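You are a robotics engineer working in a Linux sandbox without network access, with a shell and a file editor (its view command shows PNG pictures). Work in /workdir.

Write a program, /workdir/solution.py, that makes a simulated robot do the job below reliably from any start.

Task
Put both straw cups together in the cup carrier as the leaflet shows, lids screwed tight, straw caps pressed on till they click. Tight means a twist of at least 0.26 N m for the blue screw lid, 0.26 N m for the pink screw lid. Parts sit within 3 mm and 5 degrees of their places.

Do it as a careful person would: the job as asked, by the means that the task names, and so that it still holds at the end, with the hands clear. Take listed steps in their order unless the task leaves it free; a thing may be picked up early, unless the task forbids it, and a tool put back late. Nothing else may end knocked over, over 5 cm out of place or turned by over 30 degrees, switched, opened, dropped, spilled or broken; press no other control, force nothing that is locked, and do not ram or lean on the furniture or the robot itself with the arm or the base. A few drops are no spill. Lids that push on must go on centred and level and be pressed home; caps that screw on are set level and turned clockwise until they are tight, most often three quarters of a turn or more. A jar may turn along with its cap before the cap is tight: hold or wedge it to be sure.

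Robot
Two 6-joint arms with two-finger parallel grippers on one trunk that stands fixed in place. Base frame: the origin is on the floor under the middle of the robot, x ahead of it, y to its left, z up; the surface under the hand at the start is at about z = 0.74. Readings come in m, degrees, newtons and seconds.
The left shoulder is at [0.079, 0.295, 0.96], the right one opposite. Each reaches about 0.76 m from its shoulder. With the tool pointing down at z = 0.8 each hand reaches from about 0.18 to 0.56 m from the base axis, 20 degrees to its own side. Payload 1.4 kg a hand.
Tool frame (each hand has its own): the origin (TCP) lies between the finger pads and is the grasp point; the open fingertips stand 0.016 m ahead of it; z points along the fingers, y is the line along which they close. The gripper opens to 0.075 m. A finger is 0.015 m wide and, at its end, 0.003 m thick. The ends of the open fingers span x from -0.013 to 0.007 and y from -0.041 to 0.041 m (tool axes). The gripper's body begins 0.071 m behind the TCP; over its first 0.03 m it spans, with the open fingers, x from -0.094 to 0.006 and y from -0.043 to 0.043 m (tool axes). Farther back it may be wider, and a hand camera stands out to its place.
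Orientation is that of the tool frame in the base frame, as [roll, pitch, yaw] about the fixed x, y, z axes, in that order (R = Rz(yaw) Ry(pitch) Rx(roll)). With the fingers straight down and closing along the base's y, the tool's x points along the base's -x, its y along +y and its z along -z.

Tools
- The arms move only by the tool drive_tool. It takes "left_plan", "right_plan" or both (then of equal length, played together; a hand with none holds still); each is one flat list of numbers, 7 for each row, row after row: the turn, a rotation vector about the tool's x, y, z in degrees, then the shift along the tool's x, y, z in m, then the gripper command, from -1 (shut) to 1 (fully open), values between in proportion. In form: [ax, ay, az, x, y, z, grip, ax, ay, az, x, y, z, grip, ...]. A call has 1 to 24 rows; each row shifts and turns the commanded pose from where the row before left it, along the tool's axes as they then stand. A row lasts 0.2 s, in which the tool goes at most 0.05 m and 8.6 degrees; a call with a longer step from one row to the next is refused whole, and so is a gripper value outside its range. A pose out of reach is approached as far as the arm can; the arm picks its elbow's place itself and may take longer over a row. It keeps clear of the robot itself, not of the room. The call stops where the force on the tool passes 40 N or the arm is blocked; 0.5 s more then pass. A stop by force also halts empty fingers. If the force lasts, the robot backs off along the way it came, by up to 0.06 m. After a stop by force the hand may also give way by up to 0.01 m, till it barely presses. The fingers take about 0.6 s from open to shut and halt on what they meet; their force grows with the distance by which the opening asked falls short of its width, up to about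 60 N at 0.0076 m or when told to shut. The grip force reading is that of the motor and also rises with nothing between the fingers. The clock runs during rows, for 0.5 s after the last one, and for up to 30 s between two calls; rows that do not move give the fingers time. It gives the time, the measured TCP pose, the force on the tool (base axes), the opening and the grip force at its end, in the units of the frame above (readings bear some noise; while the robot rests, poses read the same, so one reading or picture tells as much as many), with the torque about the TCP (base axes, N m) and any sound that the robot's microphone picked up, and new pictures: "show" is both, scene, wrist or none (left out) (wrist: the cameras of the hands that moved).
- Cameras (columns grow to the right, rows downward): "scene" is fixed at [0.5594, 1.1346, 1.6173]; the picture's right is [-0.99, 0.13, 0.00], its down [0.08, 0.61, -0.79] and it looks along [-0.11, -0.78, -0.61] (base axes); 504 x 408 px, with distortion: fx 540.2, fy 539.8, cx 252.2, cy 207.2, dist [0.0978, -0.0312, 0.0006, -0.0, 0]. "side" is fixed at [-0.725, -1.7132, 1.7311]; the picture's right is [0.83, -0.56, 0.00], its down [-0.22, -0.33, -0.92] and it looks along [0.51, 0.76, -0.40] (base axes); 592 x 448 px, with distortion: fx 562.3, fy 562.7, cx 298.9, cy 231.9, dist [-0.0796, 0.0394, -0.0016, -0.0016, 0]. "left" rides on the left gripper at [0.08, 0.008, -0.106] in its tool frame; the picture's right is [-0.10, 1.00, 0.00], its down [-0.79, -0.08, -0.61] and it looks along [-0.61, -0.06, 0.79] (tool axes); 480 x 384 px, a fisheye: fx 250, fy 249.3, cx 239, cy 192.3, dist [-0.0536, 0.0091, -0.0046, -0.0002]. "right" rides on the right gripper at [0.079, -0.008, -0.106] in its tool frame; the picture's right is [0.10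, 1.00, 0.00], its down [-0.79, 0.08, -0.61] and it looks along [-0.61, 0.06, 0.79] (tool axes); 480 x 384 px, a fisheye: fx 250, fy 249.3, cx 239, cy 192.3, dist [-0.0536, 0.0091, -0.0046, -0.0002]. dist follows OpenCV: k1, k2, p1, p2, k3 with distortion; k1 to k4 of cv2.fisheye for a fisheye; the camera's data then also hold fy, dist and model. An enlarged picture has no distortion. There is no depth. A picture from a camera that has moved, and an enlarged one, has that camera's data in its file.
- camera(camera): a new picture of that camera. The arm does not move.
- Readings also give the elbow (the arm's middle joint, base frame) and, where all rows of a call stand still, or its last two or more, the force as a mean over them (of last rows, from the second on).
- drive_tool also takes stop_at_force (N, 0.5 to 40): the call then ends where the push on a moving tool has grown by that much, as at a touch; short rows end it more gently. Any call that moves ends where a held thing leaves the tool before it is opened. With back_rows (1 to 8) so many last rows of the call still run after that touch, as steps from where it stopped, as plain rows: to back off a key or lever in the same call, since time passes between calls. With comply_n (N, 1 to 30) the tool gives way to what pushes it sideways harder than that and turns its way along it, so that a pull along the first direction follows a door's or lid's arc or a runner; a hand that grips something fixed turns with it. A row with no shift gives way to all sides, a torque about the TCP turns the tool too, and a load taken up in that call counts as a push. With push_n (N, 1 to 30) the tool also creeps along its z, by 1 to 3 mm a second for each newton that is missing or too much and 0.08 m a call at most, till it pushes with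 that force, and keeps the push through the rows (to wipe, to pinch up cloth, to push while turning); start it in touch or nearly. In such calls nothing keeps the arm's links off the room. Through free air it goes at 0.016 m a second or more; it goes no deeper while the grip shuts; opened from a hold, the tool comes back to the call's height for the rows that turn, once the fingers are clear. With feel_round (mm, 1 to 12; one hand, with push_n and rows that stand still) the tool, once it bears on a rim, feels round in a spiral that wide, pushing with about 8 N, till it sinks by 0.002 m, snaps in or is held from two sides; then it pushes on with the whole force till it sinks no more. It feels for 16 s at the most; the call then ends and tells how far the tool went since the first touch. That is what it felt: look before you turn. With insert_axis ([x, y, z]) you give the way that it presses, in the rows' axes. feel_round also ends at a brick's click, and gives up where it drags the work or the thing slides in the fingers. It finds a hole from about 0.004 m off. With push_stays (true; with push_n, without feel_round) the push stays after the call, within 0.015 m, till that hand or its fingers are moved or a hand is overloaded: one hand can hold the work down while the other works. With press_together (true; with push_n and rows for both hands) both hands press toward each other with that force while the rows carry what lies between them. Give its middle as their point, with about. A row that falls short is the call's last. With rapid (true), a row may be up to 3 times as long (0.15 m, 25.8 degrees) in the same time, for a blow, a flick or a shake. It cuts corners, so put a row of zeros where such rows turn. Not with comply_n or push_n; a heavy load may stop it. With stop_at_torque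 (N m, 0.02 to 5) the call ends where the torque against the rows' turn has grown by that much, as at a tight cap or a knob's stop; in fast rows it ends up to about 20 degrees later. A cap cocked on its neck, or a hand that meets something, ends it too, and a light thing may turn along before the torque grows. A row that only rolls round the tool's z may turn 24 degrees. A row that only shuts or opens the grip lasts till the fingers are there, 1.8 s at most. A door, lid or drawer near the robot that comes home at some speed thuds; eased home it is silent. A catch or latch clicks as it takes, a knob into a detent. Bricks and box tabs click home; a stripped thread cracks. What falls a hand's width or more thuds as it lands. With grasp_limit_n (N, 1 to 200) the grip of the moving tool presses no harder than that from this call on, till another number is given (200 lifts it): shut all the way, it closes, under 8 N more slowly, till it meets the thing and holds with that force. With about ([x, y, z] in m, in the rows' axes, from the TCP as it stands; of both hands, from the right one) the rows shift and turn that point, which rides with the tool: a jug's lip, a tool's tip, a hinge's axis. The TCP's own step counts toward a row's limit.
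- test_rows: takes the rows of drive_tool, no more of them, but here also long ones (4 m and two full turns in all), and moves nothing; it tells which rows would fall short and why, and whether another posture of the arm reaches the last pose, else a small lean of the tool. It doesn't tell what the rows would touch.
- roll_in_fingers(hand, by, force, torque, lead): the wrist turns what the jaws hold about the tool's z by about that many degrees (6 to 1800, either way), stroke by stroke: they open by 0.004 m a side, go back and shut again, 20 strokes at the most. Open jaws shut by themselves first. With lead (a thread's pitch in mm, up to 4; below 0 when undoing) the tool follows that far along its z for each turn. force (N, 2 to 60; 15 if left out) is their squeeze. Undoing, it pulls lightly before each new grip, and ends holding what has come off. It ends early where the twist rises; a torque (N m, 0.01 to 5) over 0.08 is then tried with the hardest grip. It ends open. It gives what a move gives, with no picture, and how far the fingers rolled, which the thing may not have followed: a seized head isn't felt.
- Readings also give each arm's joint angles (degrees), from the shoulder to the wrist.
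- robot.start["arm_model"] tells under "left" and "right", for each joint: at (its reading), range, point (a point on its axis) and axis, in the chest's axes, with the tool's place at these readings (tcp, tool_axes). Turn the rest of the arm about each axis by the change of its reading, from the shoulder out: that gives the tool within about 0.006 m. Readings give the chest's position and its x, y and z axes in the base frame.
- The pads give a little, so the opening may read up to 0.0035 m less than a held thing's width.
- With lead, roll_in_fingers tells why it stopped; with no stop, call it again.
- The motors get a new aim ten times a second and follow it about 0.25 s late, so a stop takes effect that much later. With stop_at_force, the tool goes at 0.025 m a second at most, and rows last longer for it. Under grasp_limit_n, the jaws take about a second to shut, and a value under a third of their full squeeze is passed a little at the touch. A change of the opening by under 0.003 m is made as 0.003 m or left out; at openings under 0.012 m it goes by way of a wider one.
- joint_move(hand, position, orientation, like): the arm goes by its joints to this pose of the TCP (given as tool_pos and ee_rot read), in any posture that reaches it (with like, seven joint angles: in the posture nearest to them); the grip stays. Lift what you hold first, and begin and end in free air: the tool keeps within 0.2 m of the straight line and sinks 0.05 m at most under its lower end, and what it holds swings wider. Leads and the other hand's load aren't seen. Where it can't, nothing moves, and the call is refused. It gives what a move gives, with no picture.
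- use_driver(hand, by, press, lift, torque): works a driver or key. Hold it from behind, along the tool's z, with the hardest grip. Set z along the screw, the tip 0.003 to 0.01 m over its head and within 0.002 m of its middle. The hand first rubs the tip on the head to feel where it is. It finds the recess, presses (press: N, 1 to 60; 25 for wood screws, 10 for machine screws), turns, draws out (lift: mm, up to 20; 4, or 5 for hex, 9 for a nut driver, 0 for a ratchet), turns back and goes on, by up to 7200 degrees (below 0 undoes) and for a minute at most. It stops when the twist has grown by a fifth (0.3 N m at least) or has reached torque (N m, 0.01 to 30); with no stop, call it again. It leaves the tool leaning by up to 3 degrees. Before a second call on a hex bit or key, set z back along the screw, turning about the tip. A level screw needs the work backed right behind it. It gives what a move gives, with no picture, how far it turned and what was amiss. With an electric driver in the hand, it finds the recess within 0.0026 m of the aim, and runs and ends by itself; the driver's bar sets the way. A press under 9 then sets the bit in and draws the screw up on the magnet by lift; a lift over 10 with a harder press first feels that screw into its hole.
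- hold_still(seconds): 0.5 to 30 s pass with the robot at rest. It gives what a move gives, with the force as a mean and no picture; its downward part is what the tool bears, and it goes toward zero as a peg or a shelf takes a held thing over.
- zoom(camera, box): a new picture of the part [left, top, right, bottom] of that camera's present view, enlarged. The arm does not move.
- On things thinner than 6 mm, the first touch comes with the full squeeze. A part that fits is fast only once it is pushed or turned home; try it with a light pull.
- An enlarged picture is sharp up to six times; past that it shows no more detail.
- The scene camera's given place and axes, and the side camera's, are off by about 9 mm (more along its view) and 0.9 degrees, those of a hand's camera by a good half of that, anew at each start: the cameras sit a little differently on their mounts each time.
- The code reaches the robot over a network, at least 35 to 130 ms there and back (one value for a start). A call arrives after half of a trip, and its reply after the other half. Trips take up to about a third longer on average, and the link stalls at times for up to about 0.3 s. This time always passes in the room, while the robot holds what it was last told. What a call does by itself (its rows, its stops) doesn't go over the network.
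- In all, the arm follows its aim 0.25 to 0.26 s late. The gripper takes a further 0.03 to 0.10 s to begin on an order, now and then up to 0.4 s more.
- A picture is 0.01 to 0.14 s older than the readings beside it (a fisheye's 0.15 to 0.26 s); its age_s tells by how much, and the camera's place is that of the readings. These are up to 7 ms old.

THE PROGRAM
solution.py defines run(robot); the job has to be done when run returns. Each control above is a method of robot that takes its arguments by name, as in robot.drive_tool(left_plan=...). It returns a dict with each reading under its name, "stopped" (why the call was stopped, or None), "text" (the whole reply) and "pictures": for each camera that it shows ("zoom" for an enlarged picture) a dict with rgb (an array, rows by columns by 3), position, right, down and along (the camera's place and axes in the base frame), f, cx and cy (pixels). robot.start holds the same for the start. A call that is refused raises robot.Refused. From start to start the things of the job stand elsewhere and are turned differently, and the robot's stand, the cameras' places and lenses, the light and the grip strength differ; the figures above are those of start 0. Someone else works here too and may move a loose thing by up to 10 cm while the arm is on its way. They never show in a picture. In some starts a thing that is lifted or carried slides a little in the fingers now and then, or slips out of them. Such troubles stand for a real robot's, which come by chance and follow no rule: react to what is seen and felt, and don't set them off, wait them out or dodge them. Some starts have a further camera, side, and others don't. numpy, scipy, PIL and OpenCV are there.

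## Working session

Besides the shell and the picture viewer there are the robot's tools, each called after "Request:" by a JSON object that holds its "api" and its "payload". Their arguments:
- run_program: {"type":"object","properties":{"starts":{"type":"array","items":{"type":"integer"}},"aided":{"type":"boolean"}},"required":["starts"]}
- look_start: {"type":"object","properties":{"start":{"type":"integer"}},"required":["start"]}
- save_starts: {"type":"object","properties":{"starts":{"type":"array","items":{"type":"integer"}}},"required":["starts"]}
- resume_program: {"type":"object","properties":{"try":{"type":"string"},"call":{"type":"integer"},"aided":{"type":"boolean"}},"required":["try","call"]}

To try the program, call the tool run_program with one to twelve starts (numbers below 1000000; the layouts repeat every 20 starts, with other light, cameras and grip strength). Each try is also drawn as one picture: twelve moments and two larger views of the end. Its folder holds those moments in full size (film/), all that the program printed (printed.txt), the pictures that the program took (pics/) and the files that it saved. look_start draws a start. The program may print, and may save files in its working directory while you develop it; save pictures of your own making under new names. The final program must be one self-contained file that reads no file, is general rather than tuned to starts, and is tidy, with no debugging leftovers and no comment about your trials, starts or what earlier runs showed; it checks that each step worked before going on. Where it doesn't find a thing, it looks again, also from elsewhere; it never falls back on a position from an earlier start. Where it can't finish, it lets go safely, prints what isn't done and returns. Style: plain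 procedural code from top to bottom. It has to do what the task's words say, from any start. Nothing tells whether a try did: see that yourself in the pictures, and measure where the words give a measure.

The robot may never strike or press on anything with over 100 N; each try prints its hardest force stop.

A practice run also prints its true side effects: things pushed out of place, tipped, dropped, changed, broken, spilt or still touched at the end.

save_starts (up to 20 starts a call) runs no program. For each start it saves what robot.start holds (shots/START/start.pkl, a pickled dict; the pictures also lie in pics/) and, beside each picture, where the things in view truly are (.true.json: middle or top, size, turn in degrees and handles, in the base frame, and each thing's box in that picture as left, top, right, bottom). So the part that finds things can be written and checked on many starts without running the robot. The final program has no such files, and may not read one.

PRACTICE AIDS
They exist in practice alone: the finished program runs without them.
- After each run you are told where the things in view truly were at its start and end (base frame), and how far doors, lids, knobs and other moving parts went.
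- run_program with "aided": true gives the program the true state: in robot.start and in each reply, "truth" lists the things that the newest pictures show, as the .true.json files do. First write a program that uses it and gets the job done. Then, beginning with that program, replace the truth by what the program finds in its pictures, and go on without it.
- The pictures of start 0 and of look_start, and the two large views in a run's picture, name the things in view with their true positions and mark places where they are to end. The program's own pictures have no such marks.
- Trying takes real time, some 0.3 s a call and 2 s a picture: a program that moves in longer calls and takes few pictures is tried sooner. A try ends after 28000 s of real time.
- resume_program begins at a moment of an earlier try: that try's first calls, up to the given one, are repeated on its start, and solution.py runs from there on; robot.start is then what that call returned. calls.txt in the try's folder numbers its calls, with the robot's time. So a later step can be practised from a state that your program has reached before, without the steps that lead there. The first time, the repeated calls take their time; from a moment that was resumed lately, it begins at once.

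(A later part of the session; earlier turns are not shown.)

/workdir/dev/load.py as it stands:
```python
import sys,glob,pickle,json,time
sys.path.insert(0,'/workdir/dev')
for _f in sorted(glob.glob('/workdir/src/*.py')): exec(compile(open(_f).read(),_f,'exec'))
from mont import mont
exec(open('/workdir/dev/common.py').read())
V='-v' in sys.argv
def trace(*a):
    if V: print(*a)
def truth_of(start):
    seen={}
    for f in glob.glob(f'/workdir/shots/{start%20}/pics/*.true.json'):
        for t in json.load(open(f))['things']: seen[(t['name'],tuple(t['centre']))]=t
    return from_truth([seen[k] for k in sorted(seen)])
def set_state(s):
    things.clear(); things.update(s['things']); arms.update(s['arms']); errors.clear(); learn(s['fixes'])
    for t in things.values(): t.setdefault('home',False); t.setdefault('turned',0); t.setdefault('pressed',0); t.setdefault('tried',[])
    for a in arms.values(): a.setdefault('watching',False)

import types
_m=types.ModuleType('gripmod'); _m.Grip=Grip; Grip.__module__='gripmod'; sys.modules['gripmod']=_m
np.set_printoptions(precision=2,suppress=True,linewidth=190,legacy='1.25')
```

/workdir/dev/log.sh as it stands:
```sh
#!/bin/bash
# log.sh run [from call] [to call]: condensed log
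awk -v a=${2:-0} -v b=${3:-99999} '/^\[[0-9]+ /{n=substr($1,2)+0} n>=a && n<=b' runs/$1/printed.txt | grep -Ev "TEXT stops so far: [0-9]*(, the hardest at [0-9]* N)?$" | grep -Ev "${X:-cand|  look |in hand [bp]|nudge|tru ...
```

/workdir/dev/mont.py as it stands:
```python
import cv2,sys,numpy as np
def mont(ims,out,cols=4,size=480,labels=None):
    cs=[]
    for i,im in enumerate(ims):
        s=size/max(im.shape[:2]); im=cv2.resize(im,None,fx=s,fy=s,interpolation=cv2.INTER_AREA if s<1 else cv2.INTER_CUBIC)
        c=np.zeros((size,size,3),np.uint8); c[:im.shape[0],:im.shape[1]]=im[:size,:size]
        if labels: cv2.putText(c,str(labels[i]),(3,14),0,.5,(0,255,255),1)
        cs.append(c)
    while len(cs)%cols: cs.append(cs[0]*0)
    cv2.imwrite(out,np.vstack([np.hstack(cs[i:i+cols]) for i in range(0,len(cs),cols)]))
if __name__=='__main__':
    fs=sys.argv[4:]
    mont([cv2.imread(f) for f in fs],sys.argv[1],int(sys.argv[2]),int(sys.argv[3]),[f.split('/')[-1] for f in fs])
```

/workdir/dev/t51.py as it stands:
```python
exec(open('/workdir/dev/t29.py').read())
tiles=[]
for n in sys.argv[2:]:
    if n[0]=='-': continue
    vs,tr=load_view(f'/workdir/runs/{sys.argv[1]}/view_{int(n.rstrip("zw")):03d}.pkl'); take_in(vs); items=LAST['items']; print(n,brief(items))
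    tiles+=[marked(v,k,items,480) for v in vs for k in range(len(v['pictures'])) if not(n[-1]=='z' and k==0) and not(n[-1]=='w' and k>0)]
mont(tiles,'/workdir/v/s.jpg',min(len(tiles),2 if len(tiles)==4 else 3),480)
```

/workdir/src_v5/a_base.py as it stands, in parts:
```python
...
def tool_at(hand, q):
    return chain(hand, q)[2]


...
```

Request:
{"api": "run_program", "payload": {"starts": [65,54], "aided": true}}

```text
start 65: the program ran to its end; ended at 1005 s after 891 calls; force stops 0; side effects: none; picture: runs/025_start65/film.png
truly, at the start (base frame, m): cup carrier middle [0.452, -0.14, 0.748], turned -90.0 degrees; blue bumper middle [0.394, 0.027, 0.756], turned 171.0 degrees; blue cup middle [0.245, -0.013, 0.787], turned -27.0 degrees; fruit basket middle [0.591, 0.222, 0.779], turned -90.0 degrees; blue straw middle [0.555, -0.178, 0.81], turned 13.0 degrees; pink bumper middle [0.392, -0.474, 0.756], turned 13.0 degrees; pink cup middle [0.494, -0.336, 0.787], turned -178.0 degrees; fruit basket middle [0.351, -0.365, 0.779], turned -154.0 degrees; pink straw middle [0.569, -0.237, 0.81], turned 13.0 degrees; blue screw lid middle [0.434, 0.191, 0.755], turned 141.0 degrees; blue straw cap middle [0.594, -0.058, 0.749], turned 21.0 degrees; pink screw lid middle [0.32, -0.282, 0.755], turned -159.0 degrees; pink straw cap middle [0.717, -0.339, 0.749], turned 11.0 degrees; straw stand middle [0.562, -0.208, 0.76], turned -77.0 degrees
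truly, at the end (base frame, m): cup carrier middle [0.451, -0.14, 0.748], turned -90.0 degrees; blue bumper middle [0.453, -0.089, 0.761], turned 137.0 degrees; blue cup middle [0.452, -0.089, 0.796], turned 132.0 degrees; fruit basket middle [0.452, -0.09, 0.812], turned 117.0 degrees; blue straw middle [0.452, -0.089, 0.842], turned 29.0 degrees; pink bumper middle [0.455, -0.191, 0.761], turned 41.0 degrees; pink cup middle [0.455, -0.191, 0.796], turned 72.0 degrees; fruit basket middle [0.456, -0.191, 0.812], turned 108.0 degrees; pink straw middle [0.454, -0.191, 0.842], turned 34.0 degrees; blue screw lid middle [0.452, -0.089, 0.846], turned -97.0 degrees; blue straw cap middle [0.451, -0.087, 0.903], turned -167.0 degrees; pink screw lid middle [0.455, -0.191, 0.846], turned -35.0 degrees; pink straw cap middle [0.454, -0.191, 0.903], turned -114.0 degrees
125/0.6 bbumper:91/0.5 pbumper:98/0.4 bcup:57/0.7 pcup:74/1.0 blid:100/0.9 plid:176/0.9 bcap:28/1.0 pcap:53/0.9 
[864 973s]   look r innov [ 0.3 -0.   0.3 -0.3  0.5 -0.9] carrier:231/1.0 stand:57/0.9 bbumper:58/0.4 pbumper:55/0.4 bcup:12/0.4 blid:78/1.0 plid:72/0.9 bstraw:10/1.0 bcap:29/1.0 pcap:20/0.8 
[868 982s] stand by left 17 (14.3, 0.28, 67, 87)
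[872 982s]    in hand pink cap 0.84 [19] 0 0
[872 982s]   look r innov [ 0.1 -0.2  0.   0.6 -1.7  0.2] carrier:233/1.0 stand:64/0.9 bbumper:58/0.3 pbumper:57/0.4 bcup:12/0.4 blid:80/1.0 plid:130/0.8 bstraw:10/1.0 pstraw:22/0.9 bcap:29/1.0 pcap:19/0.8 
[872 982s]   look l innov [ 0.1  0.  -0.   0.7  1.1 -1.4] carrier:15/1.0 stand:45/0.8 pcup:19/0.7 plid:157/1.0 pstraw:55/0.9 bcap:46/0.9 pcap:27/0.9 
[872 982s] align pink cap [ 0.64 -0.14  1.35] 0.2 in hand [-0.83  0.57  9.16]
        truth pink screw lid [0.455, -0.191] z0.831 yaw -35 t0 | pink straw [0.455, -0.191] z0.777 yaw 34 t1 | pink straw cap [0.456, -0.191] z0.893 yaw -114 t1
[872 982s]    nudge [ 0.64 -0.14  1.35] [ 0.    0.    0.    0.12  0.   -0.3 ]
[873 984s]    nudge [0.66 0.27 1.45] [0.   0.   0.   0.15 0.   0.1 ]
[874 985s]    nudge [ 0.82 -0.12  1.55] [0.   0.   0.   0.16 0.1  0.  ]
[879 986s]   look r innov [ 0.1 -0.   0.1 -0.1 -0.8 -0.5] carrier:233/1.0 stand:62/0.9 bbumper:58/0.3 pbumper:57/0.4 bcup:12/0.4 blid:80/1.0 plid:130/0.9 bstraw:10/1.0 pstraw:22/0.9 bcap:29/1.0 pcap:19/0.8 
[879 986s]   look l innov [ 0.1  0.  -0.1  0.1  0.  -0. ] carrier:15/1.0 stand:45/0.9 pcup:18/0.7 plid:155/1.0 pstraw:55/0.9 bcap:45/0.9 pcap:25/0.9 
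[879 986s] align pink cap [0.52 0.23 1.52] 0.4 in hand [-0.81  0.56  9.19]
        truth pink screw lid [0.455, -0.191] z0.831 yaw -35 t0 | pink straw [0.455, -0.19] z0.777 yaw 34 t1 | pink straw cap [0.456, -0.191] z0.894 yaw -114 t1
[882 991s]    TEXT heard: snap
[882 991s]    press 12 [-0.3 -0.9  9.5]
[889 996s]   look r innov [ 0.2 -0.1  0.2  0.3 -0.7 -0.1] carrier:235/1.0 stand:92/0.8 bbumper:58/0.3 pbumper:55/0.4 bcup:10/0.4 blid:78/1.0 plid:132/0.8 bcap:30/0.9 pcap:53/0.9 
[889 996s]   look l innov [ 0.  -0.  -0.1  0.3  0.2  0.6] carrier:14/1.0 stand:43/0.8 pcup:18/0.8 plid:141/1.0 pstraw:45/0.9 bcap:27/1.0 pcap:76/0.9 
[889 996s] STATE pink cap False
        truth pink straw cap [0.454, -0.191] z0.891 yaw -114 t0
[889 996s] settled? pink cap [-0.1   0.05 -0.12] 0.0 0.7
[889 996s] STATE pink cap True
        truth pink straw cap [0.454, -0.191] z0.891 yaw -114 t0
Both cups are together.
[891 1005s] real 4161

start 54: the program ran to its end; ended at 931 s after 802 calls; force stops 0; side effects: none; picture: runs/025_start54/film.png
truly, at the start (base frame, m): cup carrier middle [0.451, -0.108, 0.748], turned -84.0 degrees; blue bumper middle [0.363, 0.063, 0.756], turned 48.0 degrees; blue cup middle [0.483, 0.255, 0.787], turned -166.0 degrees; fruit basket middle [0.53, 0.096, 0.779], turned -73.0 degrees; blue straw middle [0.585, -0.114, 0.81], turned -5.0 degrees; pink bumper middle [0.442, -0.326, 0.756], turned -7.0 degrees; pink cup middle [0.608, -0.469, 0.787], turned 125.0 degrees; fruit basket middle [0.433, -0.449, 0.779], turned 18.0 degrees; pink straw middle [0.58, -0.174, 0.81], turned -5.0 degrees; blue screw lid middle [0.287, -0.117, 0.755], turned -73.0 degrees; blue straw cap middle [0.621, -0.04, 0.749], turned -157.0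 degrees; pink screw lid middle [0.549, -0.293, 0.755], turned 32.0 degrees; pink straw cap middle [0.462, -0.551, 0.749], turned -175.0 degrees; straw stand middle [0.582, -0.144, 0.76], turned -95.0 degrees
truly, at the end (base frame, m): cup carrier middle [0.452, -0.108, 0.748], turned -84.0 degrees; blue bumper middle [0.451, -0.057, 0.761], turned 4.0 degrees; blue cup middle [0.451, -0.056, 0.796], turned 26.0 degrees; fruit basket middle [0.451, -0.056, 0.812], turned 150.0 degrees; blue straw middle [0.451, -0.056, 0.842], turned 21.0 degrees; pink bumper middle [0.462, -0.159, 0.761], turned -13.0 degrees; pink cup middle [0.462, -0.159, 0.796], turned 31.0 degrees; fruit basket middle [0.462, -0.159, 0.812], turned -76.0 degrees; pink straw middle [0.462, -0.159, 0.842], turned -11.0 degrees; blue screw lid middle [0.451, -0.056, 0.846], turned 35.0 degrees; blue straw cap middle [0.451, -0.056, 0.903], turned 138.0 degrees; pink screw lid middle [0.462, -0.159, 0.846], turned -176.0 degrees; pink straw cap middle [0.462, -0.159, 0.903], turned 154.0 degrees
 902s]    nudge [1.3  0.95 5.5 ] [ 0.    0.    0.38  0.   -0.14  0.  ]
[774 902s]    nudge [0.81 0.51 3.3 ] [0.   0.   0.23 0.   0.   0.23]
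[779 904s]   look r innov [ 0.1 -0.2 -0.1  0.3 -0.6 -0.2] carrier:233/1.0 stand:90/0.9 bbumper:59/0.4 pbumper:56/0.4 bcup:12/0.2 blid:79/0.9 plid:132/0.8 pstraw:26/0.8 bcap:29/0.7 pcap:22/0.7 
[779 904s]   look l innov [-0.1  0.   0.  -0.4  0.3 -0.1] carrier:17/0.9 stand:32/1.0 pcup:11/0.7 plid:143/1.0 bstraw:10/1.0 pstraw:59/0.9 bcap:46/0.9 pcap:24/1.0 
[779 904s] align pink cap [1.09 0.3  2.41] 0.8 in hand [-1.31  0.6   7.35]
        truth pink screw lid [0.462, -0.159] z0.831 yaw -176 t0 | pink straw [0.462, -0.159] z0.777 yaw -11 t2 | pink straw cap [0.464, -0.159] z0.895 yaw 155 t0
[779 904s]    nudge [1.09 0.3  2.41] [0.   0.   0.   0.24 0.   0.  ]
[780 906s]    nudge [-2.65 -1.54  2.27] [ 0.    0.   -0.74  0.    0.   -0.63]
[781 907s]    nudge [ 0.68 -0.31  7.5 ] [ 0.    0.    0.15  0.    0.   -0.53]
[786 908s]   look r innov [ 0.  -0.  -0.   0.7 -0.1 -0.5] carrier:233/1.0 stand:89/0.9 bbumper:58/0.4 pbumper:56/0.4 bcup:14/0.4 blid:78/0.9 plid:124/0.8 bstraw:10/0.9 pstraw:21/0.8 bcap:29/0.7 pcap:20/0.8 
[786 908s]   look l innov [ 0.1 -0.   0.  -0.2 -0.2 -0.1] carrier:16/1.0 stand:32/1.0 pcup:11/0.7 plid:141/0.9 pstraw:53/0.9 bcap:48/0.9 pcap:24/1.0 
[786 908s] align pink cap [-1.42 -0.94  1.14] 1.2 in hand [-1.22  0.58  7.34]
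        truth pink screw lid [0.462, -0.159] z0.831 yaw -176 t0 | pink straw [0.461, -0.159] z0.777 yaw -11 t1 | pink straw cap [0.462, -0.16] z0.893 yaw 154 t1
[786 908s]    nudge [-1.42 -0.94  1.14] [ 0.    0.   -0.4   0.    0.   -0.44]
[787 910s]    nudge [ 0.03 -0.82  1.76] [ 0.11  0.   -0.06  0.    0.    0.  ]
[788 911s]    nudge [1.12 0.49 3.61] [0.   0.   0.   0.26 0.   0.11]
[792 916s]    press 12 [ 6.2  1.  10.3]
[793 917s]    TEXT heard: snap
[793 917s]    press 20 [-3.9 -2.1 13.3]
[800 922s]   look r innov [ 0.1 -0.3  0.2 -0.5  0.4 -0.5] carrier:236/1.0 stand:118/0.9 bbumper:59/0.4 pbumper:54/0.4 blid:75/0.8 plid:134/0.7 bcap:26/0.8 pcap:53/0.8 
[800 922s]   look l innov [-0.1 -0.1 -0.  -0.3  0.7  0.8] carrier:12/1.0 stand:32/1.0 pcup:10/0.8 plid:132/0.9 pstraw:45/0.9 bcap:39/0.9 pcap:77/0.9 
[800 922s] STATE pink cap False
        truth pink straw cap [0.462, -0.159] z0.891 yaw 154 t1
[800 922s] settled? pink cap [ 0.01 -0.04 -0.1 ] 0.0 0.4
[800 922s] STATE pink cap True
        truth pink straw cap [0.462, -0.159] z0.891 yaw 154 t1
Both cups are together.
[802 931s] real 3834
```

```bash
cd /workdir; cat > dev/brief.sh <<'P'
#!/bin/bash
for r in "$@"; do echo == $r; X='cand|  look |in hand [bp]|nudge|truth|STATE|turned|stand by|align|entering|down|wring|press|stroke [0-9]{3} |screw|tightening|click|settled\? [a-z]* (bumper|cup|basket|lid)' W=110 /workdir/dev/log.sh $r; grep -E "^\[[0-9]+ [0-9]+s\] align" /workdir/runs/$r/printed.txt | awk '{k=$4" "$5; n[k]++} END{for(k in n) printf "%s:%d  ",k,n[k]; print ""}'; done
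P
chmod +x dev/brief.sh; dev/brief.sh 025_start65 025_start54
```

```text
== 025_start65
[15 14s] plan blue bumper 0.0 'right', 0.025, tilt=10) 45 None
[46 73s] plan pink bumper 0.0 'right', 0.025, tilt=15) -30 None
[49 78s]    missing {'pink cup': (array([150]), 0.01)}
[81 107s] plan blue cup 0.4 'right', 0.066, tilt=-5) 45 None
[121 144s] plan pink cup 0.0 'right', 0.066, tilt=10) 0 None
[154 175s] plan blue basket 1.0 'left', 0.075, tilt=35) -15 None
[188 210s] plan pink basket 0.0 'right', 0.075, tilt=10) -15 None
[220 245s] plan blue lid 3.2 'left', 0.012, tilt=30) -15 None
[312 389s] stroke 5 0.54
[319 400s] plan pink lid 2.7 'right', 0.012, tilt=5) 30 None
[403 529s] stroke 5 0.54
[410 542s] plan blue straw 0.4 'right', 0.1262, tilt=25) 15 None
[481 594s] settled? blue straw [-0.63 -0.1  -0.05] 0.5 0.5
[481 594s] plan pink straw 0.4 'right', 0.1262, tilt=25) 0 None
[550 647s] settled? pink straw [0.24 0.98 0.12] 0.4 0.4
[554 655s] plan blue cap 25.0 'left', 0.015, tilt=135, skew=120) 0 [0.4  0.09 0.75]
[568 678s]    missing {'blue cap': (array([51]), 0.22)}
[578 690s] plan blue cap 3.2 'left', 0.015, tilt=55) 0 None
[623 731s] settled? blue cap [-0.02  0.38  0.53] 0.3 0.6
[653 768s]    TEXT heard: thud, thud
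blue cap: it is not where it was
[668 789s] plan blue cap 5.3 'left', 0.015, tilt=-50) -180 None
[759 860s] settled? blue cap [-0.21  0.51  0.49] 2.6 5.6
[787 900s]    TEXT heard: snap
[794 904s] settled? blue cap [ 0.03 -0.14 -0.02] 0.0 2.6
[798 912s] plan pink cap 6.9 'right', 0.015, tilt=-45) -180 None
[858 960s] settled? pink cap [-0.04 -1.05  0.61] 1.4 0.7
[882 991s]    TEXT heard: snap
[889 996s] settled? pink cap [-0.1   0.05 -0.12] 0.0 0.7
Both cups are together.
[891 1005s] real 4161
pink straw:4  pink basket:2  blue lid:3  blue bumper:2  pink bumper:3  pink cap:7  blue cup:4  blue straw:4  pink lid:3  blue cap:15  blue basket:3  pink cup:2  
== 025_start54
[15 13s] plan blue bumper 0.0 'right', 0.025, tilt=10) 45 None
[43 70s] plan pink bumper 0.0 'right', 0.025, tilt=10) 0 None
[78 103s] plan pink bumper 0.2 'right', 0.025, tilt=25) 15 None
[103 123s] plan blue cup 0.4 'left', 0.066, tilt=25) 0 None
[123 147s]    missing {'pink basket': (array([109]), 0.16), 'pink cap': (array([68]), 0.07)}
[142 167s] plan pink cup 0.7 'right', 0.066, tilt=30) -15 None
[169 192s] plan blue basket 0.7 'left', 0.075, tilt=30) -30 None
[185 214s]    missing {'pink basket': (array([130]), 0.24), 'pink cap': (array([24]), 0.0)}
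[189 217s]    missing {'pink basket': (array([130]), 0.24), 'pink cap': (array([24]), 0.0)}
[193 220s]    missing {'pink basket': (array([130]), 0.28), 'pink cap': (array([24]), 0.0)}
[197 223s]    missing {'pink basket': (array([132]), 0.23), 'pink cap': (array([24]), 0.0)}
[200 225s]    missing {'pink cap': (array([24]), 0.0)}
[205 231s]    missing {'pink basket': (array([132]), 0.29), 'pink cap': (array([24]), 0.0)}
[205 231s] plan pink basket 0.0 'right', 0.075, tilt=10) -15 None
[209 240s]    missing {'pink basket': (array([244]), 0.16)}
pink basket: it is not where it was
[217 247s] plan pink basket 0.4 'right', 0.075, tilt=25) -15 None
[246 276s] plan blue lid 2.9 'right', 0.012, tilt=10) 60 None
blue lid: it is not where it was
[344 429s] stroke 5 0.58
[351 441s] plan pink lid 2.5 'right', 0.012, tilt=10) 0 None
[355 450s]    missing {'pink lid': (array([222]), 0.03)}
pink lid: it is not where it was
[363 459s] plan pink lid 2.9 'right', 0.012, tilt=25) 0 None
[446 583s] stroke 5 0.54
[453 595s] plan blue straw 1.0 'right', 0.1262, tilt=35) 15 None
[512 637s] settled? blue straw [ 0.5   0.27 -0.04] 0.3 0.3
[512 637s] plan pink straw 0.7 'right', 0.1262, tilt=30) 15 None
[578 689s] settled? pink straw [0.55 0.78 0.07] 1.0 1.0
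[582 697s] plan blue cap 25.7 'left', 0.015, tilt=135, skew=120) 0 [0.4  0.11 0.75]
[609 734s] plan blue cap 3.2 'left', 0.015, tilt=55) 0 None
[660 779s] settled? blue cap [-0.17  0.34  0.88] 1.5 1.8
[686 813s]    TEXT heard: snap
[693 818s] settled? blue cap [ 0.25  0.14 -0.01] 0.0 1.0
[697 827s] plan pink cap 11.5 'right', 0.015, tilt=90) 0 None
[742 867s] settled? pink cap [0.21 0.06 1.1 ] 1.9 2.9
[793 917s]    TEXT heard: snap
[800 922s] settled? pink cap [ 0.01 -0.04 -0.1 ] 0.0 0.4
Both cups are together.
[802 931s] real 3834
pink straw:3  pink basket:2  blue lid:3  blue bumper:2  pink bumper:5  pink cap:8  blue cup:2  blue straw:3  pink lid:3  blue cap:6  blue basket:3  pink cup:2  
```

```bash
cd /workdir; X='cand|nudge|STATE|in hand [bp]' W=230 dev/log.sh 025_start65 615 668 | sed 's/carrier:[0-9/.]* //; s/stand:[0-9/.]* //; s/[bp]bumper:[0-9/.]* //g'; sed -n '640,660p' runs/025_start65/calls.txt | cut -c1-200
```

```text
[616 726s]   look l innov [ 0.1 -0.1  0.1 -0.8  0.1  0.4] bcap:61/0.5 pcap:32/1.0 bcup:21/0.3 pcup:15/0.7 blid:80/1.0 plid:90/0.8 bstraw:78/0.9 pstraw:60/0.8 
[616 726s]   look r innov [-0.1  0.2 -0.1  0.3 -0.   1. ] bcap:52/0.8 bcup:20/0.2 blid:144/0.9 plid:46/0.9 bstraw:80/0.9 pstraw:51/0.8 
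[616 726s] entering blue cap [ 0.05  0.   -7.52] [-1.1  0.4  2. ]
        truth blue screw lid [0.453, -0.089] z0.831 yaw -97 t0 | blue straw [0.452, -0.09] z0.777 yaw 28 t0 | blue straw cap [0.452, -0.089] z0.898 yaw 88 t2
[617 728s] down blue cap [ 0.65 -0.5   1.37] [-1.6  1.8  1.9]
[623 731s]   look l innov [ 0.1  0.  -0.  -0.1  0.5 -0.9] pcap:58/0.9 pcup:17/0.7 blid:78/1.0 plid:99/0.9 bstraw:41/1.0 pstraw:59/0.9 bcap:78/0.6 
[623 731s]   look r innov [ 0.  -0.2 -0.  -0.   0.7 -1.1] bcup:20/0.2 blid:144/1.0 plid:49/0.9 bstraw:50/0.9 pstraw:50/0.9 bcap:75/1.0 
        truth blue straw cap [0.453, -0.089] z0.892 yaw 87 t0
[623 731s] settled? blue cap [-0.02  0.38  0.53] 0.3 0.6
[623 731s] click 'right', 0.013, tilt=10) (0.07942618386603936, 30)
[628 744s]   look r innov [ 0.2 -0.4 -0.1 -0.5  0.4 -1. ] pcap:33/0.6 bcup:62/0.9 blid:175/0.9 plid:77/0.9 bstraw:15/0.8 pstraw:26/0.8 bcap:59/0.8 
[630 746s]   look r innov [ 0.2 -0.1  0.2 -0.3 -0.5 -0.3] pcap:34/0.5 blid:74/1.0 plid:75/0.9 pstraw:33/0.7 bcap:24/1.0 
[633 754s] stand by left 21 (13.7, 0.28, 54, 73)
[637 754s]   look r innov [-0.1 -0.  -0.   0.2 -0.1  0.9] pcap:34/0.6 blid:136/0.9 plid:76/0.9 bstraw:23/0.6 pstraw:36/0.9 bcap:24/0.9 
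[637 754s]   look l innov [ 0.1 -0.2  0.1  0.5  1.2  1.2] pcap:10/0.0 bcup:18/0.6 pcup:154/0.8 blid:166/0.9 plid:144/0.9 bstraw:19/0.9 pstraw:73/0.8 bcap:15/0.5 
[637 754s] align blue cap [ 0.15  0.52 -1.04] 0.6
        truth blue screw lid [0.453, -0.089] z0.831 yaw -97 t0 | blue straw [0.452, -0.09] z0.777 yaw 28 t0 | blue straw cap [0.452, -0.089] z0.892 yaw 87 t0
[644 758s]   look r innov [ 0.1  0.1 -0.  -0.3  0.3 -0.5] pcap:34/0.6 blid:133/0.9 plid:76/0.9 bstraw:40/0.9 pstraw:34/0.9 bcap:18/0.8 
[644 758s]   look l innov [-0.1  0.   0.  -0.   0.3 -0.2] pcap:27/0.8 bcup:18/0.6 pcup:155/0.9 blid:168/0.9 plid:160/0.9 bstraw:53/1.0 pstraw:74/0.9 bcap:28/0.5 
[644 758s] align blue cap [-0.4   0.21  5.56] 0.2
        truth blue screw lid [0.453, -0.089] z0.831 yaw -97 t0 | blue straw [0.453, -0.089] z0.777 yaw 28 t0 | blue straw cap [0.453, -0.089] z0.898 yaw 87 t0
[647 762s]    press 12 [-3.6 -1.3 -1.1]
[648 763s]    press 20 [-4.1 -2.5 -0.4]
[649 764s]    press 28 [-3.9 -3.6 -0.7]
[650 764s]    press 34 [-3.3 -1.9 -0.8]
[651 765s]    press 39 [-3.6 -2.3 -0.8]
[653 768s]    TEXT heard: thud, thud
[657 770s]   look r innov [ 0.  0.  0. -0. -0. -0.]  
[657 770s]   look l innov [-0.  -0.  -0.2 -0.2  0.9 -0.4] pcap:55/0.9 bcup:16/0.4 pcup:155/0.8 blid:154/1.0 plid:184/1.0 bstraw:29/0.9 pstraw:98/0.8 bcap:72/0.2 
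blue cap: it is not where it was
[662 784s]   look l innov [ 0.  -0.2 -0.1  0.6  0.7  0.5] pcap:76/1.0 bcup:14/0.4 pcup:139/0.9 blid:149/0.9 plid:186/0.9 bstraw:141/0.9 pstraw:99/0.9 LOST ['blue cap']
[665 786s]   look l innov [-0.2 -0.3 -0.4 -1.7 -1.3 -0.3] pcap:17/0.9 bcup:17/0.2 pcup:16/0.9 blid:42/1.0 plid:60/0.9 pstraw:18/0.8 LOST ['blue cap']
[668 789s]   look l innov [-0.2  0.2 -0.1  0.  -1.3  0.2] pcap:28/1.0 bcup:13/0.4 blid:23/1.0 plid:12/1.0 LOST ['blue cap']
[668 789s] plan blue cap 5.3 'left', 0.015, tilt=-50) -180 None
640 758.2 s drive_tool
641 758.3 s camera
642 758.4 s zoom
643 758.5 s camera
644 758.6 s zoom
645 760.1 s drive_tool
646 760.9 s drive_tool
647 761.8 s drive_tool
648 762.6 s drive_tool
649 763.5 s drive_tool
650 764.3 s drive_tool
651 765.1 s drive_tool
652 766.5 s drive_tool
653 768.1 s drive_tool
654 770.1 s drive_tool
655 770.2 s camera
656 770.3 s camera
657 770.5 s zoom
658 775.1 s drive_tool
659 778.8 s drive_tool
660 783.5 s drive_tool
```

```bash
cd /workdir; X='cand|nudge|STATE|in hand [bp]' W=200 dev/log.sh 025_start54 60 103 | grep -v "look . innov"; echo ...;  X='nudge|STATE|in hand [bp]' W=200 dev/log.sh 025_start54 205 222; echo ...; X='cand|nudge|STATE|in hand [bp]' W=200 dev/log.sh 025_start54 246 312
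```

```text
[64 92s] align pink bumper [-0.45  1.    2.1 ] 0.2
        truth cup carrier [0.452, -0.108] z0.74 yaw -84 t0 | pink bumper [0.459, -0.158] z0.761 yaw 5 t1
[69 96s] align pink bumper [ 0.1  -0.83  1.86] 0.5
        truth cup carrier [0.452, -0.108] z0.74 yaw -84 t0 | pink bumper [0.459, -0.16] z0.761 yaw 5 t1
[73 98s] entering pink bumper [-3.14 -1.76 -6.92] [-3.8 -1.6  1.5]
        truth cup carrier [0.452, -0.108] z0.74 yaw -84 t0 | pink bumper [0.456, -0.161] z0.749 yaw 5 t9
[74 100s] down pink bumper [1.19 0.28 2.7 ] [ 1.   0.7 -2. ]
        truth pink bumper [0.459, -0.161] z0.744 yaw 8 t13
[78 103s] settled? pink bumper [ 1.06 -0.61  3.23] 11.7 11.7
[78 103s] plan pink bumper 0.2 'right', 0.025, tilt=25) 15 None
[91 114s] align pink bumper [-9.97 -3.43 17.65] 0.9
        truth cup carrier [0.452, -0.108] z0.74 yaw -84 t0 | pink bumper [0.458, -0.16] z0.774 yaw 8 t1
[95 117s] align pink bumper [-0.24  0.75  3.31] 0.3
        truth cup carrier [0.452, -0.108] z0.74 yaw -84 t0 | pink bumper [0.462, -0.158] z0.76 yaw 8 t1
[98 119s] entering pink bumper [-2.56  0.13 -6.89] [-0.4 -0.2  1.4]
        truth cup carrier [0.451, -0.108] z0.74 yaw -84 t0 | pink bumper [0.458, -0.159] z0.75 yaw 8 t1
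[99 120s] down pink bumper [ 1.16  0.3  -0.07] [ 5.5  2.2 -1.9]
        truth pink bumper [0.461, -0.158] z0.745 yaw 9 t0
[103 123s] settled? pink bumper [ 0.85  1.21 -1.32] 0.3 0.3
        truth pink bumper [0.461, -0.158] z0.745 yaw 9 t0
[103 123s] plan blue cup 0.4 'left', 0.066, tilt=25) 0 None
...
[205 231s]    missing {'pink basket': (array([132]), 0.29), 'pink cap': (array([24]), 0.0)}
[205 231s]   look l innov [ 0.1  0.2 -0.1  0.2 -0.8  0.4] carrier:224/0.9 stand:135/0.7 blid:27/0.8 bcap:33/1.0 plid:54/0.8 bbumper:69/0.5 bstraw:42/1.0 pbumper:52/0.7 pstraw:102/0.9 bcup:170/0.7 pcup
        truth fruit basket [0.449, -0.055] z0.773 yaw -88 t0 | fruit basket [0.433, -0.449] z0.74 yaw 18 t0
[205 231s] settled? blue basket [-0.22 -0.51  0.25] 0.4 0.4
        truth fruit basket [0.449, -0.055] z0.773 yaw -88 t0 | fruit basket [0.433, -0.449] z0.74 yaw 18 t0
[205 231s] plan pink basket 0.0 'right', 0.075, tilt=10) -15 None
[209 240s]    missing {'pink basket': (array([244]), 0.16)}
[209 240s]   look r innov [ 0.  -0.2  0.4  2.1 -1.1 -1.2] carrier:13/1.0 stand:69/0.9 plid:105/0.9 pcap:59/0.6 pstraw:24/0.8 LOST ['pink basket']
pink basket: it is not where it was
[214 245s]   look r innov [ 0.  -0.1  0.   0.7  0.4 -0.4] stand:53/0.8 plid:106/0.8 pcap:116/0.6 pstraw:19/0.8 LOST ['pink basket']
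[214 245s]    cand pink basket None [ 0.43 -0.45  0.74] [ 0. -0.  1.] 0.75 [255]
[214 245s]    cand pink basket None [ 0.44 -0.46  0.82] [-0. -0. -1.] 0.34 [162]
[214 245s]    cand pink basket None [ 0.42 -0.45  0.76] [ 0.95 -0.32  0.06] 0.25 [175]
[217 247s]   look r innov [ 0.1 -0.1  0.3  1.1  2.2 -0.2] carrier:30/1.0 stand:75/0.9 plid:106/0.8 pcap:120/0.7 pstraw:83/0.9 LOST ['pink basket']
[217 247s]    cand pink basket None [ 0.43 -0.45  0.74] [ 0. -0.  1.] 0.77 [311]
[217 247s]    cand pink basket None [ 0.43 -0.45  0.74] [-0. -0.  1.] 0.3 [299]
[217 247s]    cand pink basket None [ 0.44 -0.46  0.82] [-0.  0. -1.] 0.3 [183]
[217 247s]    cand pink basket None [ 0.41 -0.44  0.76] [ 0.93 -0.37  0.06] 0.29 [167]
[217 247s]    cand pink basket None [ 0.62 -0.39  0.76] [0.9  0.43 0.06] 0.19 [54]
[217 247s] plan pink basket 0.4 'right', 0.075, tilt=25) -15 None
[220 251s]   look r innov [-0.2 -0.   0.1 -0.3 -1.5 -1.3] carrier:17/1.0 stand:77/0.9 pbasket:310/0.8 plid:106/0.8 pcap:66/0.8 bstraw:16/0.6 pstraw:83/0.9 
[222 253s]   look r innov [-0.2 -0.1 -0.3 -0.2 -1.5  0.6] carrier:13/1.0 stand:72/0.8 pbasket:163/0.7 plid:106/0.8 pcap:62/0.8 pstraw:48/0.7 
...
[246 276s]   look r innov [ 0.   0.   0.3 -0.8  2.3 -0.3] carrier:247/1.0 stand:127/0.8 bcap:74/0.9 plid:106/0.8 bbumper:59/0.5 bstraw:104/0.9 pbumper:76/0.5 pstraw:71/0.8 bcup:44/0.3 pcup:173/0.7 bba
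        truth fruit basket [0.449, -0.055] z0.773 yaw -88 t0 | fruit basket [0.459, -0.159] z0.773 yaw 44 t0
[246 276s] settled? pink basket [ 0.48 -0.03 -0.23] 0.3 0.3
        truth fruit basket [0.449, -0.055] z0.773 yaw -88 t0 | fruit basket [0.459, -0.159] z0.773 yaw 44 t0
[246 276s] plan blue lid 2.9 'right', 0.012, tilt=10) 60 None
[249 281s]   look r innov [-0.  -0.4  0.   1.8  1.9  1.9] carrier:149/0.9 stand:35/0.7 blid:221/0.9 bcap:23/0.8 pbumper:60/0.5 pcup:28/0.8 
[251 283s]   look r innov [ 0.1 -0.1  0.2 -0.1  1.1 -0.2] carrier:110/0.9 stand:20/0.7 blid:106/0.9 pbumper:42/0.6 pcup:14/0.6 
[257 289s]   look r innov [-0.   0.1  0.2 -0.2  0.6 -0.9] carrier:152/1.0 stand:27/0.8 blid:182/0.9 bcap:42/0.7 pbumper:60/0.6 pcup:29/0.7 
[260 293s]   look r innov [-0.  -0.1  0.1 -0.3  0.8 -0.5] carrier:239/1.0 stand:95/1.0 blid:167/0.8 plid:27/0.7 bbumper:108/0.5 bstraw:73/0.9 pbumper:57/0.3 pstraw:81/0.7 bcup:171/0.8 pcup:35/0.5 bbas
[260 293s] align blue lid [-2.77 -2.73 11.77] 0.7
        truth blue bumper [0.449, -0.055] z0.745 yaw 30 t0 | blue cup [0.449, -0.055] z0.749 yaw 150 t0 | blue screw lid [0.448, -0.057] z0.864 yaw -104 t0
[266 298s]   look r innov [-0.  -0.1 -0.2  1.4 -2.2  0.5] carrier:237/1.0 stand:104/0.9 blid:165/0.9 plid:27/0.8 bbumper:109/0.4 bstraw:71/1.0 pbumper:58/0.4 pstraw:81/0.7 bcup:166/0.9 pcup:38/0.5 bba
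[266 298s] align blue lid [ 1.16 -2.11  4.86] 0.9
        truth blue bumper [0.449, -0.055] z0.745 yaw 30 t0 | blue cup [0.449, -0.055] z0.749 yaw 150 t0 | blue screw lid [0.451, -0.057] z0.857 yaw -104 t1
[269 299s]   look r innov [ 0.1  0.  -0.1  0.  -0.2 -0. ] carrier:232/1.0 stand:100/0.9 blid:165/0.9 plid:25/0.7 bbumper:109/0.4 bstraw:79/0.9 pbumper:57/0.5 pstraw:81/0.7 bcup:166/0.8 pcup:36/0.5 bba
[269 299s] align blue lid [0.12 0.24 5.24] 0.8
        truth blue bumper [0.449, -0.055] z0.745 yaw 30 t0 | blue cup [0.449, -0.055] z0.749 yaw 150 t0 | blue screw lid [0.45, -0.054] z0.857 yaw -103 t1
[273 302s]   look r innov [ 0.   0.  -0.1  0.2  0.3  0.3] carrier:236/1.0 stand:102/1.0 blid:165/0.9 plid:22/0.7 bbumper:106/0.5 bstraw:75/0.9 pbumper:58/0.4 pstraw:81/0.7 bcup:153/0.8 pcup:36/0.5 bba
[273 302s] entering blue lid [-0.22  1.54 -4.01] [1.3 0.1 1.2]
        truth blue bumper [0.449, -0.055] z0.745 yaw 30 t0 | blue cup [0.449, -0.055] z0.749 yaw 150 t0 | blue screw lid [0.449, -0.053] z0.848 yaw -103 t1
[274 304s] down blue lid [ 1.89 -0.01  5.18] [6.2 5.1 3.1]
[278 307s]   look r innov [-0.  -0.1  0.1 -1.2  1.4 -0.8] carrier:222/1.0 stand:91/0.9 bcap:35/0.8 plid:21/0.7 bbumper:116/0.6 bstraw:75/1.0 pbumper:58/0.4 pstraw:79/0.6 bcup:129/0.9 pcup:37/0.4 blid:
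        truth blue screw lid [0.45, -0.054] z0.836 yaw -103 t0
[278 307s] settled? blue lid [0.11 0.01 5.34] 0.1 0.1
[278 307s] screw 'right', 0.012, tilt=10) 500 280
[281 312s]   look r innov [ 0.6  0.2 -0.6  3.7 -0.8  0.9] carrier:204/0.8 bbumper:116/0.5 pbumper:58/0.5 bcup:131/0.8 pcup:32/0.3 blid:208/0.8 pbasket:76/0.9 
[283 314s]   look r innov [ 0.2  0.2  0.1 -0.6 -0.1 -0. ] carrier:125/0.9 bbumper:57/0.4 pbumper:57/0.6 bcup:16/0.2 pcup:40/0.2 blid:89/0.9 pbasket:81/0.9 
[288 326s]    turned [-2.8 -2.2 12.8] [-0.01 -0.02  0.06]
[289 327s] stroke 220 [ 0.45 -0.06  0.83]
        truth blue screw lid [0.45, -0.054] z0.836 yaw -103 t0 | blue cup [0.45, -0.054] z0.749 yaw 150 t0 | pink screw lid [0.549, -0.293] z0.74 yaw 32 t0 | pink cup [0.459, -0.159] z0.749 yaw 155 t0
[293 337s]   look r innov [-0.   0.1  0.  -0.1  0.4 -1. ] carrier:124/0.9 bbumper:58/0.4 pbumper:57/0.6 bcup:16/0.1 pcup:42/0.2 blid:90/0.8 pbasket:73/0.9 
[298 349s]    turned [-3.1 -2.4 11.7] [ 0.08 -0.11  0.03]
[299 350s] stroke 440 [ 0.45 -0.06  0.83]
        truth blue screw lid [0.449, -0.055] z0.833 yaw 37 t0 | blue cup [0.449, -0.055] z0.749 yaw 141 t0 | pink screw lid [0.549, -0.293] z0.74 yaw 32 t0 | pink cup [0.459, -0.159] z0.749 yaw 155 t0
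[303 359s]   look r innov [ 0.   0.1  0.  -0.1  0.2 -0.3] carrier:124/0.9 bbumper:57/0.5 pbumper:58/0.6 bcup:14/0.1 pcup:36/0.2 blid:90/0.9 pbasket:74/0.9 
[306 367s]    turned [ 4.   2.3 11.7] [0.07 0.13 0.23]
[307 369s] stroke 580 [ 0.45 -0.06  0.83]
        truth blue screw lid [0.449, -0.055] z0.831 yaw 177 t0 | blue cup [0.449, -0.055] z0.749 yaw 133 t0 | pink screw lid [0.549, -0.293] z0.74 yaw 32 t0 | pink cup [0.459, -0.159] z0.749 yaw 155 t
[311 372s]   look r innov [-0.2 -0.1  0.3 -1.2  1.  -0.7] carrier:274/0.9 stand:94/0.9 bcap:68/0.9 plid:85/0.8 bbumper:118/0.5 bstraw:50/0.9 pbumper:58/0.4 pstraw:13/1.0 bcup:128/0.9 pcup:41/0.4 blid:
        truth blue screw lid [0.451, -0.057] z0.831 yaw 38 t0
[311 372s] settled? blue lid [ 0.07 -0.02  0.32] 0.0 0.0
[311 372s] tightening (0.01850924709936956, 0.02, 'left', -0.031, tilt=-60), 70, 'right', 0.012, tilt=35), 70)
```

```bash
cd /workdir; cat > dev/t58.py <<'P'
exec(open('/workdir/dev/load.py').read())
L=pickle.load(open(f'/workdir/runs/{sys.argv[1]}/log.pkl','rb')); h=sys.argv[4]
for n,name,r,aims in L:
    if int(sys.argv[2])<=n<=int(sys.argv[3]) and name=='drive_tool':
        p,R=tool_at(h,aims[h]); print(n,r['time_s'],np.array(r[h+'_tool_pos'])*1000,np.array(r[h+'_ee_rot']),'aim',(1000*p).round(1),'F',r[h+'_ft_force'],'T',r[h+'_torque'],r[h+'_finger_gap'],r[h+'_finger_force'],r.get('heard') or '')
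P
python3 dev/t58.py 025_start65 629 656 right; echo; python3 dev/t58.py 025_start65 770 790 right;  X='cand|nudge|STATE|in hand [bp]' W=200 dev/log.sh 025_start54 312 346; python3 dev/t51.py 025_start65 637z 644z 657
```

```text
629 746.4 [453.2 -84.  920.5] [-178.5   12.  -146.7] aim [451.8 -83.2 922. ] F [6.2, 2.3, 1.0] T [-0.07, 0.08, 0.04] 0.0359 0.0 
631 747.7 [453.3 -83.9 914.4] [-178.6   11.9 -146.5] aim [451.9 -83.7 906.6] F [1.9, 1.6, 3.3] T [-0.01, 0.03, -0.03] 0.0359 0.1 
632 749.7 [452.8 -84.2 912.5] [-178.6   11.7 -146.5] aim [452.2 -83.5 907. ] F [-0.9, -0.6, 2.7] T [-0.02, 0.05, -0.03] 0.0166 50.9 
633 754.0 [452.7 -84.1 912.3] [-178.6   11.7 -146.5] aim [452.2 -83.5 907. ] F [-0.7, 0.0, 1.8] T [-0.01, 0.01, -0.07] 0.0166 50.3 
638 756.2 [451.8 -84.5 915.9] [-178.3   11.8 -146.3] aim [454.5 -83.8 928.7] F [3.4, 1.5, -1.9] T [0.01, 0.03, -0.07] 0.0166 50.6 
639 757.2 [453.5 -83.8 918.6] [-178.2   12.2 -146.3] aim [454.8 -83.9 928.7] F [3.5, 2.1, -0.9] T [0.04, 0.04, -0.03] 0.0166 51.5 
640 758.2 [453.5 -83.9 919.3] [-178.2   12.1 -146.3] aim [454.7 -84.  930.1] F [-0.6, -0.2, -3.2] T [0.07, -0.03, -0.02] 0.0166 50.7 
645 760.1 [453.3 -84.  920. ] [-178.2   12.  -146.3] aim [453.6 -84.7 913.4] F [-3.4, -2.0, -1.1] T [0.04, 0.02, -0.07] 0.0166 50.7 
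646 760.9 [453.3 -84.  920. ] [-178.2   12.  -146.3] aim [453.2 -84.9 909.3] F [-3.3, -2.6, 0.0] T [0.06, 0.05, -0.02] 0.0166 50.9 
647 761.8 [453.3 -84.  920. ] [-178.2   12.  -146.3] aim [438.8 -90.8 884.9] F [-3.6, -1.3, -1.1] T [0.03, 0.07, -0.02] 0.0166 51.0 
648 762.6 [453.3 -83.9 920. ] [-178.2   12.  -146.3] aim [427.4 -96.3 861.8] F [-4.1, -2.5, -0.4] T [0.03, 0.03, 0.01] 0.0166 50.7 
649 763.5 [453.3 -83.9 920. ] [-178.2   12.  -146.3] aim [ 414.7 -102.5  840. ] F [-3.9, -3.6, -0.7] T [0.07, 0.05, -0.02] 0.0166 51.0 
650 764.3 [453.3 -83.9 920. ] [-178.1   12.  -146.3] aim [ 404.5 -107.6  824.5] F [-3.3, -1.9, -0.8] T [0.0, 0.03, -0.02] 0.0166 51.1 
651 765.1 [453.3 -83.8 920. ] [-178.1   12.  -146.3] aim [ 395.6 -112.   812.2] F [-3.6, -2.3, -0.8] T [0.04, 0.01, -0.04] 0.0166 50.7 
652 766.5 [ 474.3  -75.6 1033.2] [-175.    31.6 -144.5] aim [453.7 -83.8 921.8] F [3.7, 2.6, 1.7] T [0.0, 0.08, -0.03] 0.0166 50.7 
653 768.1 [ 474.2  -75.5 1033.2] [-174.9   31.6 -144.4] aim [453.7 -83.8 921.8] F [1.4, 0.7, 0.2] T [0.06, 0.03, 0.01] 0.0316 0.0 thud, thud
654 770.1 [ 446.9  -87.8 1183.5] [-169.6   51.7 -139.8] aim [ 474.9  -75.2 1065.1] F [-4.1, -2.3, -5.3] T [0.05, -0.01, -0.03] 0.0316 0.1 

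770 881.7 [457.6 -81.2 914.2] [-177.8   11.7 -146.5] aim [458.5 -77.9 924.2] F [1.6, 1.3, -0.5] T [-0.01, 0.03, 0.04] 0.0356 0.2 
771 882.7 [457.1 -82.9 913.1] [-177.8   11.6 -146.6] aim [455.7 -81.3 919.8] F [0.8, 1.3, 0.0] T [0.03, -0.01, 0.02] 0.0356 0.0 
772 884.9 [456.7 -83.2 912.1] [-177.8   11.4 -146.6] aim [455.8 -81.3 919.6] F [2.5, 1.5, 0.0] T [-0.01, -0.03, -0.01] 0.0165 50.7 
773 889.3 [456.7 -83.4 912.3] [-177.8   11.5 -146.6] aim [455.8 -81.3 919.6] F [1.9, 1.4, 0.7] T [0.04, -0.01, 0.0] 0.0165 50.9 
778 891.8 [455.1 -88.9 914.7] [-178.3   16.5 -147.3] aim [454.9 -85.6 923.7] F [3.5, 3.3, 0.9] T [-0.04, 0.0, -0.06] 0.0165 50.5 
779 893.0 [454.4 -86.6 915.7] [-179.1   16.8 -147.3] aim [457.  -82.3 925.4] F [1.6, 1.7, -1.6] T [-0.02, 0.0, -0.02] 0.0165 50.3 
780 894.0 [454.2 -86.  915.8] [-179.6   16.9 -147.4] aim [457.7 -81.7 927. ] F [1.6, 1.3, -0.8] T [-0.04, 0.02, -0.03] 0.0165 50.3 
785 895.8 [454.8 -85.  913.9] [-179.6   17.  -147.4] aim [456.7 -82.3 912.9] F [-2.5, -2.1, 0.0] T [0.03, 0.01, -0.05] 0.0165 50.7 
786 897.6 [451.8 -86.9 909.6] [-179.7   16.2 -147.3] aim [433.3 -96.6 877.1] F [3.8, 1.1, 10.8] T [-0.01, 0.07, 0.0] 0.0165 50.1 
787 899.5 [450.6 -88.3 907.3] [-179.7   15.8 -147.4] aim [ 417.  -105.4  854. ] F [4.6, 3.5, 18.9] T [-0.07, 0.17, -0.02] 0.0165 50.1 snap
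788 900.9 [452.2 -87.9 911.3] [-179.5   16.5 -147.4] aim [455.2 -84.7 915.8] F [-2.2, -1.7, -0.2] T [0.01, -0.03, 0.0] 0.0165 50.4 
789 902.3 [452.2 -87.7 911.6] [-179.4   16.5 -147.4] aim [455.2 -84.7 915.8] F [-0.8, -1.0, -0.8] T [-0.03, -0.07, 0.0] 0.0325 0.0 
790 904.0 [449.8 -89.8 945.3] [-179.4   16.  -147.2] aim [451.6 -86.4 950.4] F [-2.0, -1.4, -2.1] T [0.02, -0.05, -0.01] 0.0325 0.1 
[315 383s]   look l innov [ 0.9  0.1  0.6  1.6  2.2 -0.6] carrier:289/0.6 stand:61/0.9 plid:105/0.8 pcap:42/0.7 bbumper:84/0.6 bstraw:78/1.0 pbumper:68/0.5 pstraw:79/0.9 pcup:44/0.6 blid:203/0.2 pbask
blue lid: it is not where it was
[321 394s]   look r innov [-0.3 -0.1 -0.3 -0.1 -1.3  0.6] carrier:191/0.9 stand:122/0.9 bcap:70/0.9 bbumper:118/0.5 bstraw:97/1.0 pbumper:37/0.0 pstraw:81/0.8 bcup:194/0.6 pcup:58/0.7 bbasket:175/0.2 
[321 394s] settled? blue lid [0.34 0.01 0.56] 0.6 0.6
[321 394s] tightening (0.01850915890524099, 0.02, 'left', -0.031, tilt=-60), 70, 'right', 0.012, tilt=35), 70)
[325 405s]   look l innov [-0.7  0.2 -0.1  0.7  2.6 -2.5] carrier:257/0.8 stand:56/0.9 plid:105/0.9 pcap:42/0.8 bbumper:94/0.6 bstraw:77/1.0 pbumper:73/0.5 pstraw:80/0.8 pcup:41/0.6 blid:199/0.7 pbask
[328 408s]   look l innov [-0.3  0.  -0.1 -0.4 -0.8 -1.1] carrier:93/0.7 stand:96/1.0 bcap:29/1.0 plid:106/0.8 pcap:34/0.8 bbumper:55/0.2 bstraw:29/1.0 pstraw:32/1.0 bcup:43/0.3 pcup:43/0.6 blid:102/0
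[335 418s]   look r innov [-0.4 -0.3 -0.5  0.5 -0.7 -0.7] carrier:128/0.9 stand:31/0.9 bcap:35/0.9 bbumper:100/0.7 bstraw:81/0.9 bcup:151/0.8 blid:209/0.7 pbasket:43/1.0 
[337 421s]   look r innov [ 0.2  0.2  0.2  0.1 -0.1  0.1] carrier:95/1.0 stand:12/0.0 bbumper:59/0.6 bstraw:76/0.8 bcup:18/0.3 pcup:18/0.6 blid:96/0.7 pbasket:58/0.9 
[342 427s]    wring 3 [3.6 1.6 0.7] [-0.08 -0.12  0.36] [ 3.2 -0.2 -0.2] [-0.06  0.18 -0.28] 0.0566 0.0505 [-0.09  0.17 -0.83] [-0.37  0.89 -0.87]
[343 428s]    wring 5 [2.5 0.8 1. ] [-0.06 -0.14  0.58] [ 2.  -0.5 -0.9] [ 0.    0.12 -0.44] 0.0566 0.0505 [ 0.5   0.86 -0.62] [ 0.62 -0.35 -0.77]
[344 429s] stroke 5 0.58
        truth blue screw lid [0.451, -0.058] z0.831 yaw 38 t1 | blue cup [0.451, -0.057] z0.749 yaw 25 t1 | pink screw lid [0.549, -0.293] z0.74 yaw 32 t0 | pink cup [0.459, -0.159] z0.749 yaw 155 t0
637z carrier:172/176,153/168 stand:65/81,70/102 pcap:21/34,0/10 bbumper:23/58,16/42 pbumper:17/56,35/64 bcup:3/4,10/18 pcup:2/3,128/154 blid:121/136,152/166 plid:68/76,134/144 bstraw:14/23,17/19 pstraw:31/36,61/73 bcap:22/24,8/15
644z carrier:167/172,163/173 stand:70/82,66/103 pcap:21/34,21/27 bbumper:22/58,17/39 pbumper:16/56,33/64 bcup:3/4,10/18 pcup:2/3,134/155 blid:116/133,158/168 plid:68/76,149/160 bstraw:37/40,52/53 pstraw:29/34,68/74 bcap:15/18,15/28
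657 carrier:0/0,136/147 stand:0/0,104/130 pcap:0/0,51/55 bbumper:0/0,16/37 pbumper:0/0,37/64 bcup:0/0,6/16 pcup:0/0,131/155 blid:0/0,147/154 plid:0/0,178/184 bstraw:0/0,27/29 pstraw:0/0,83/98 bcap:0/0,17/72
```

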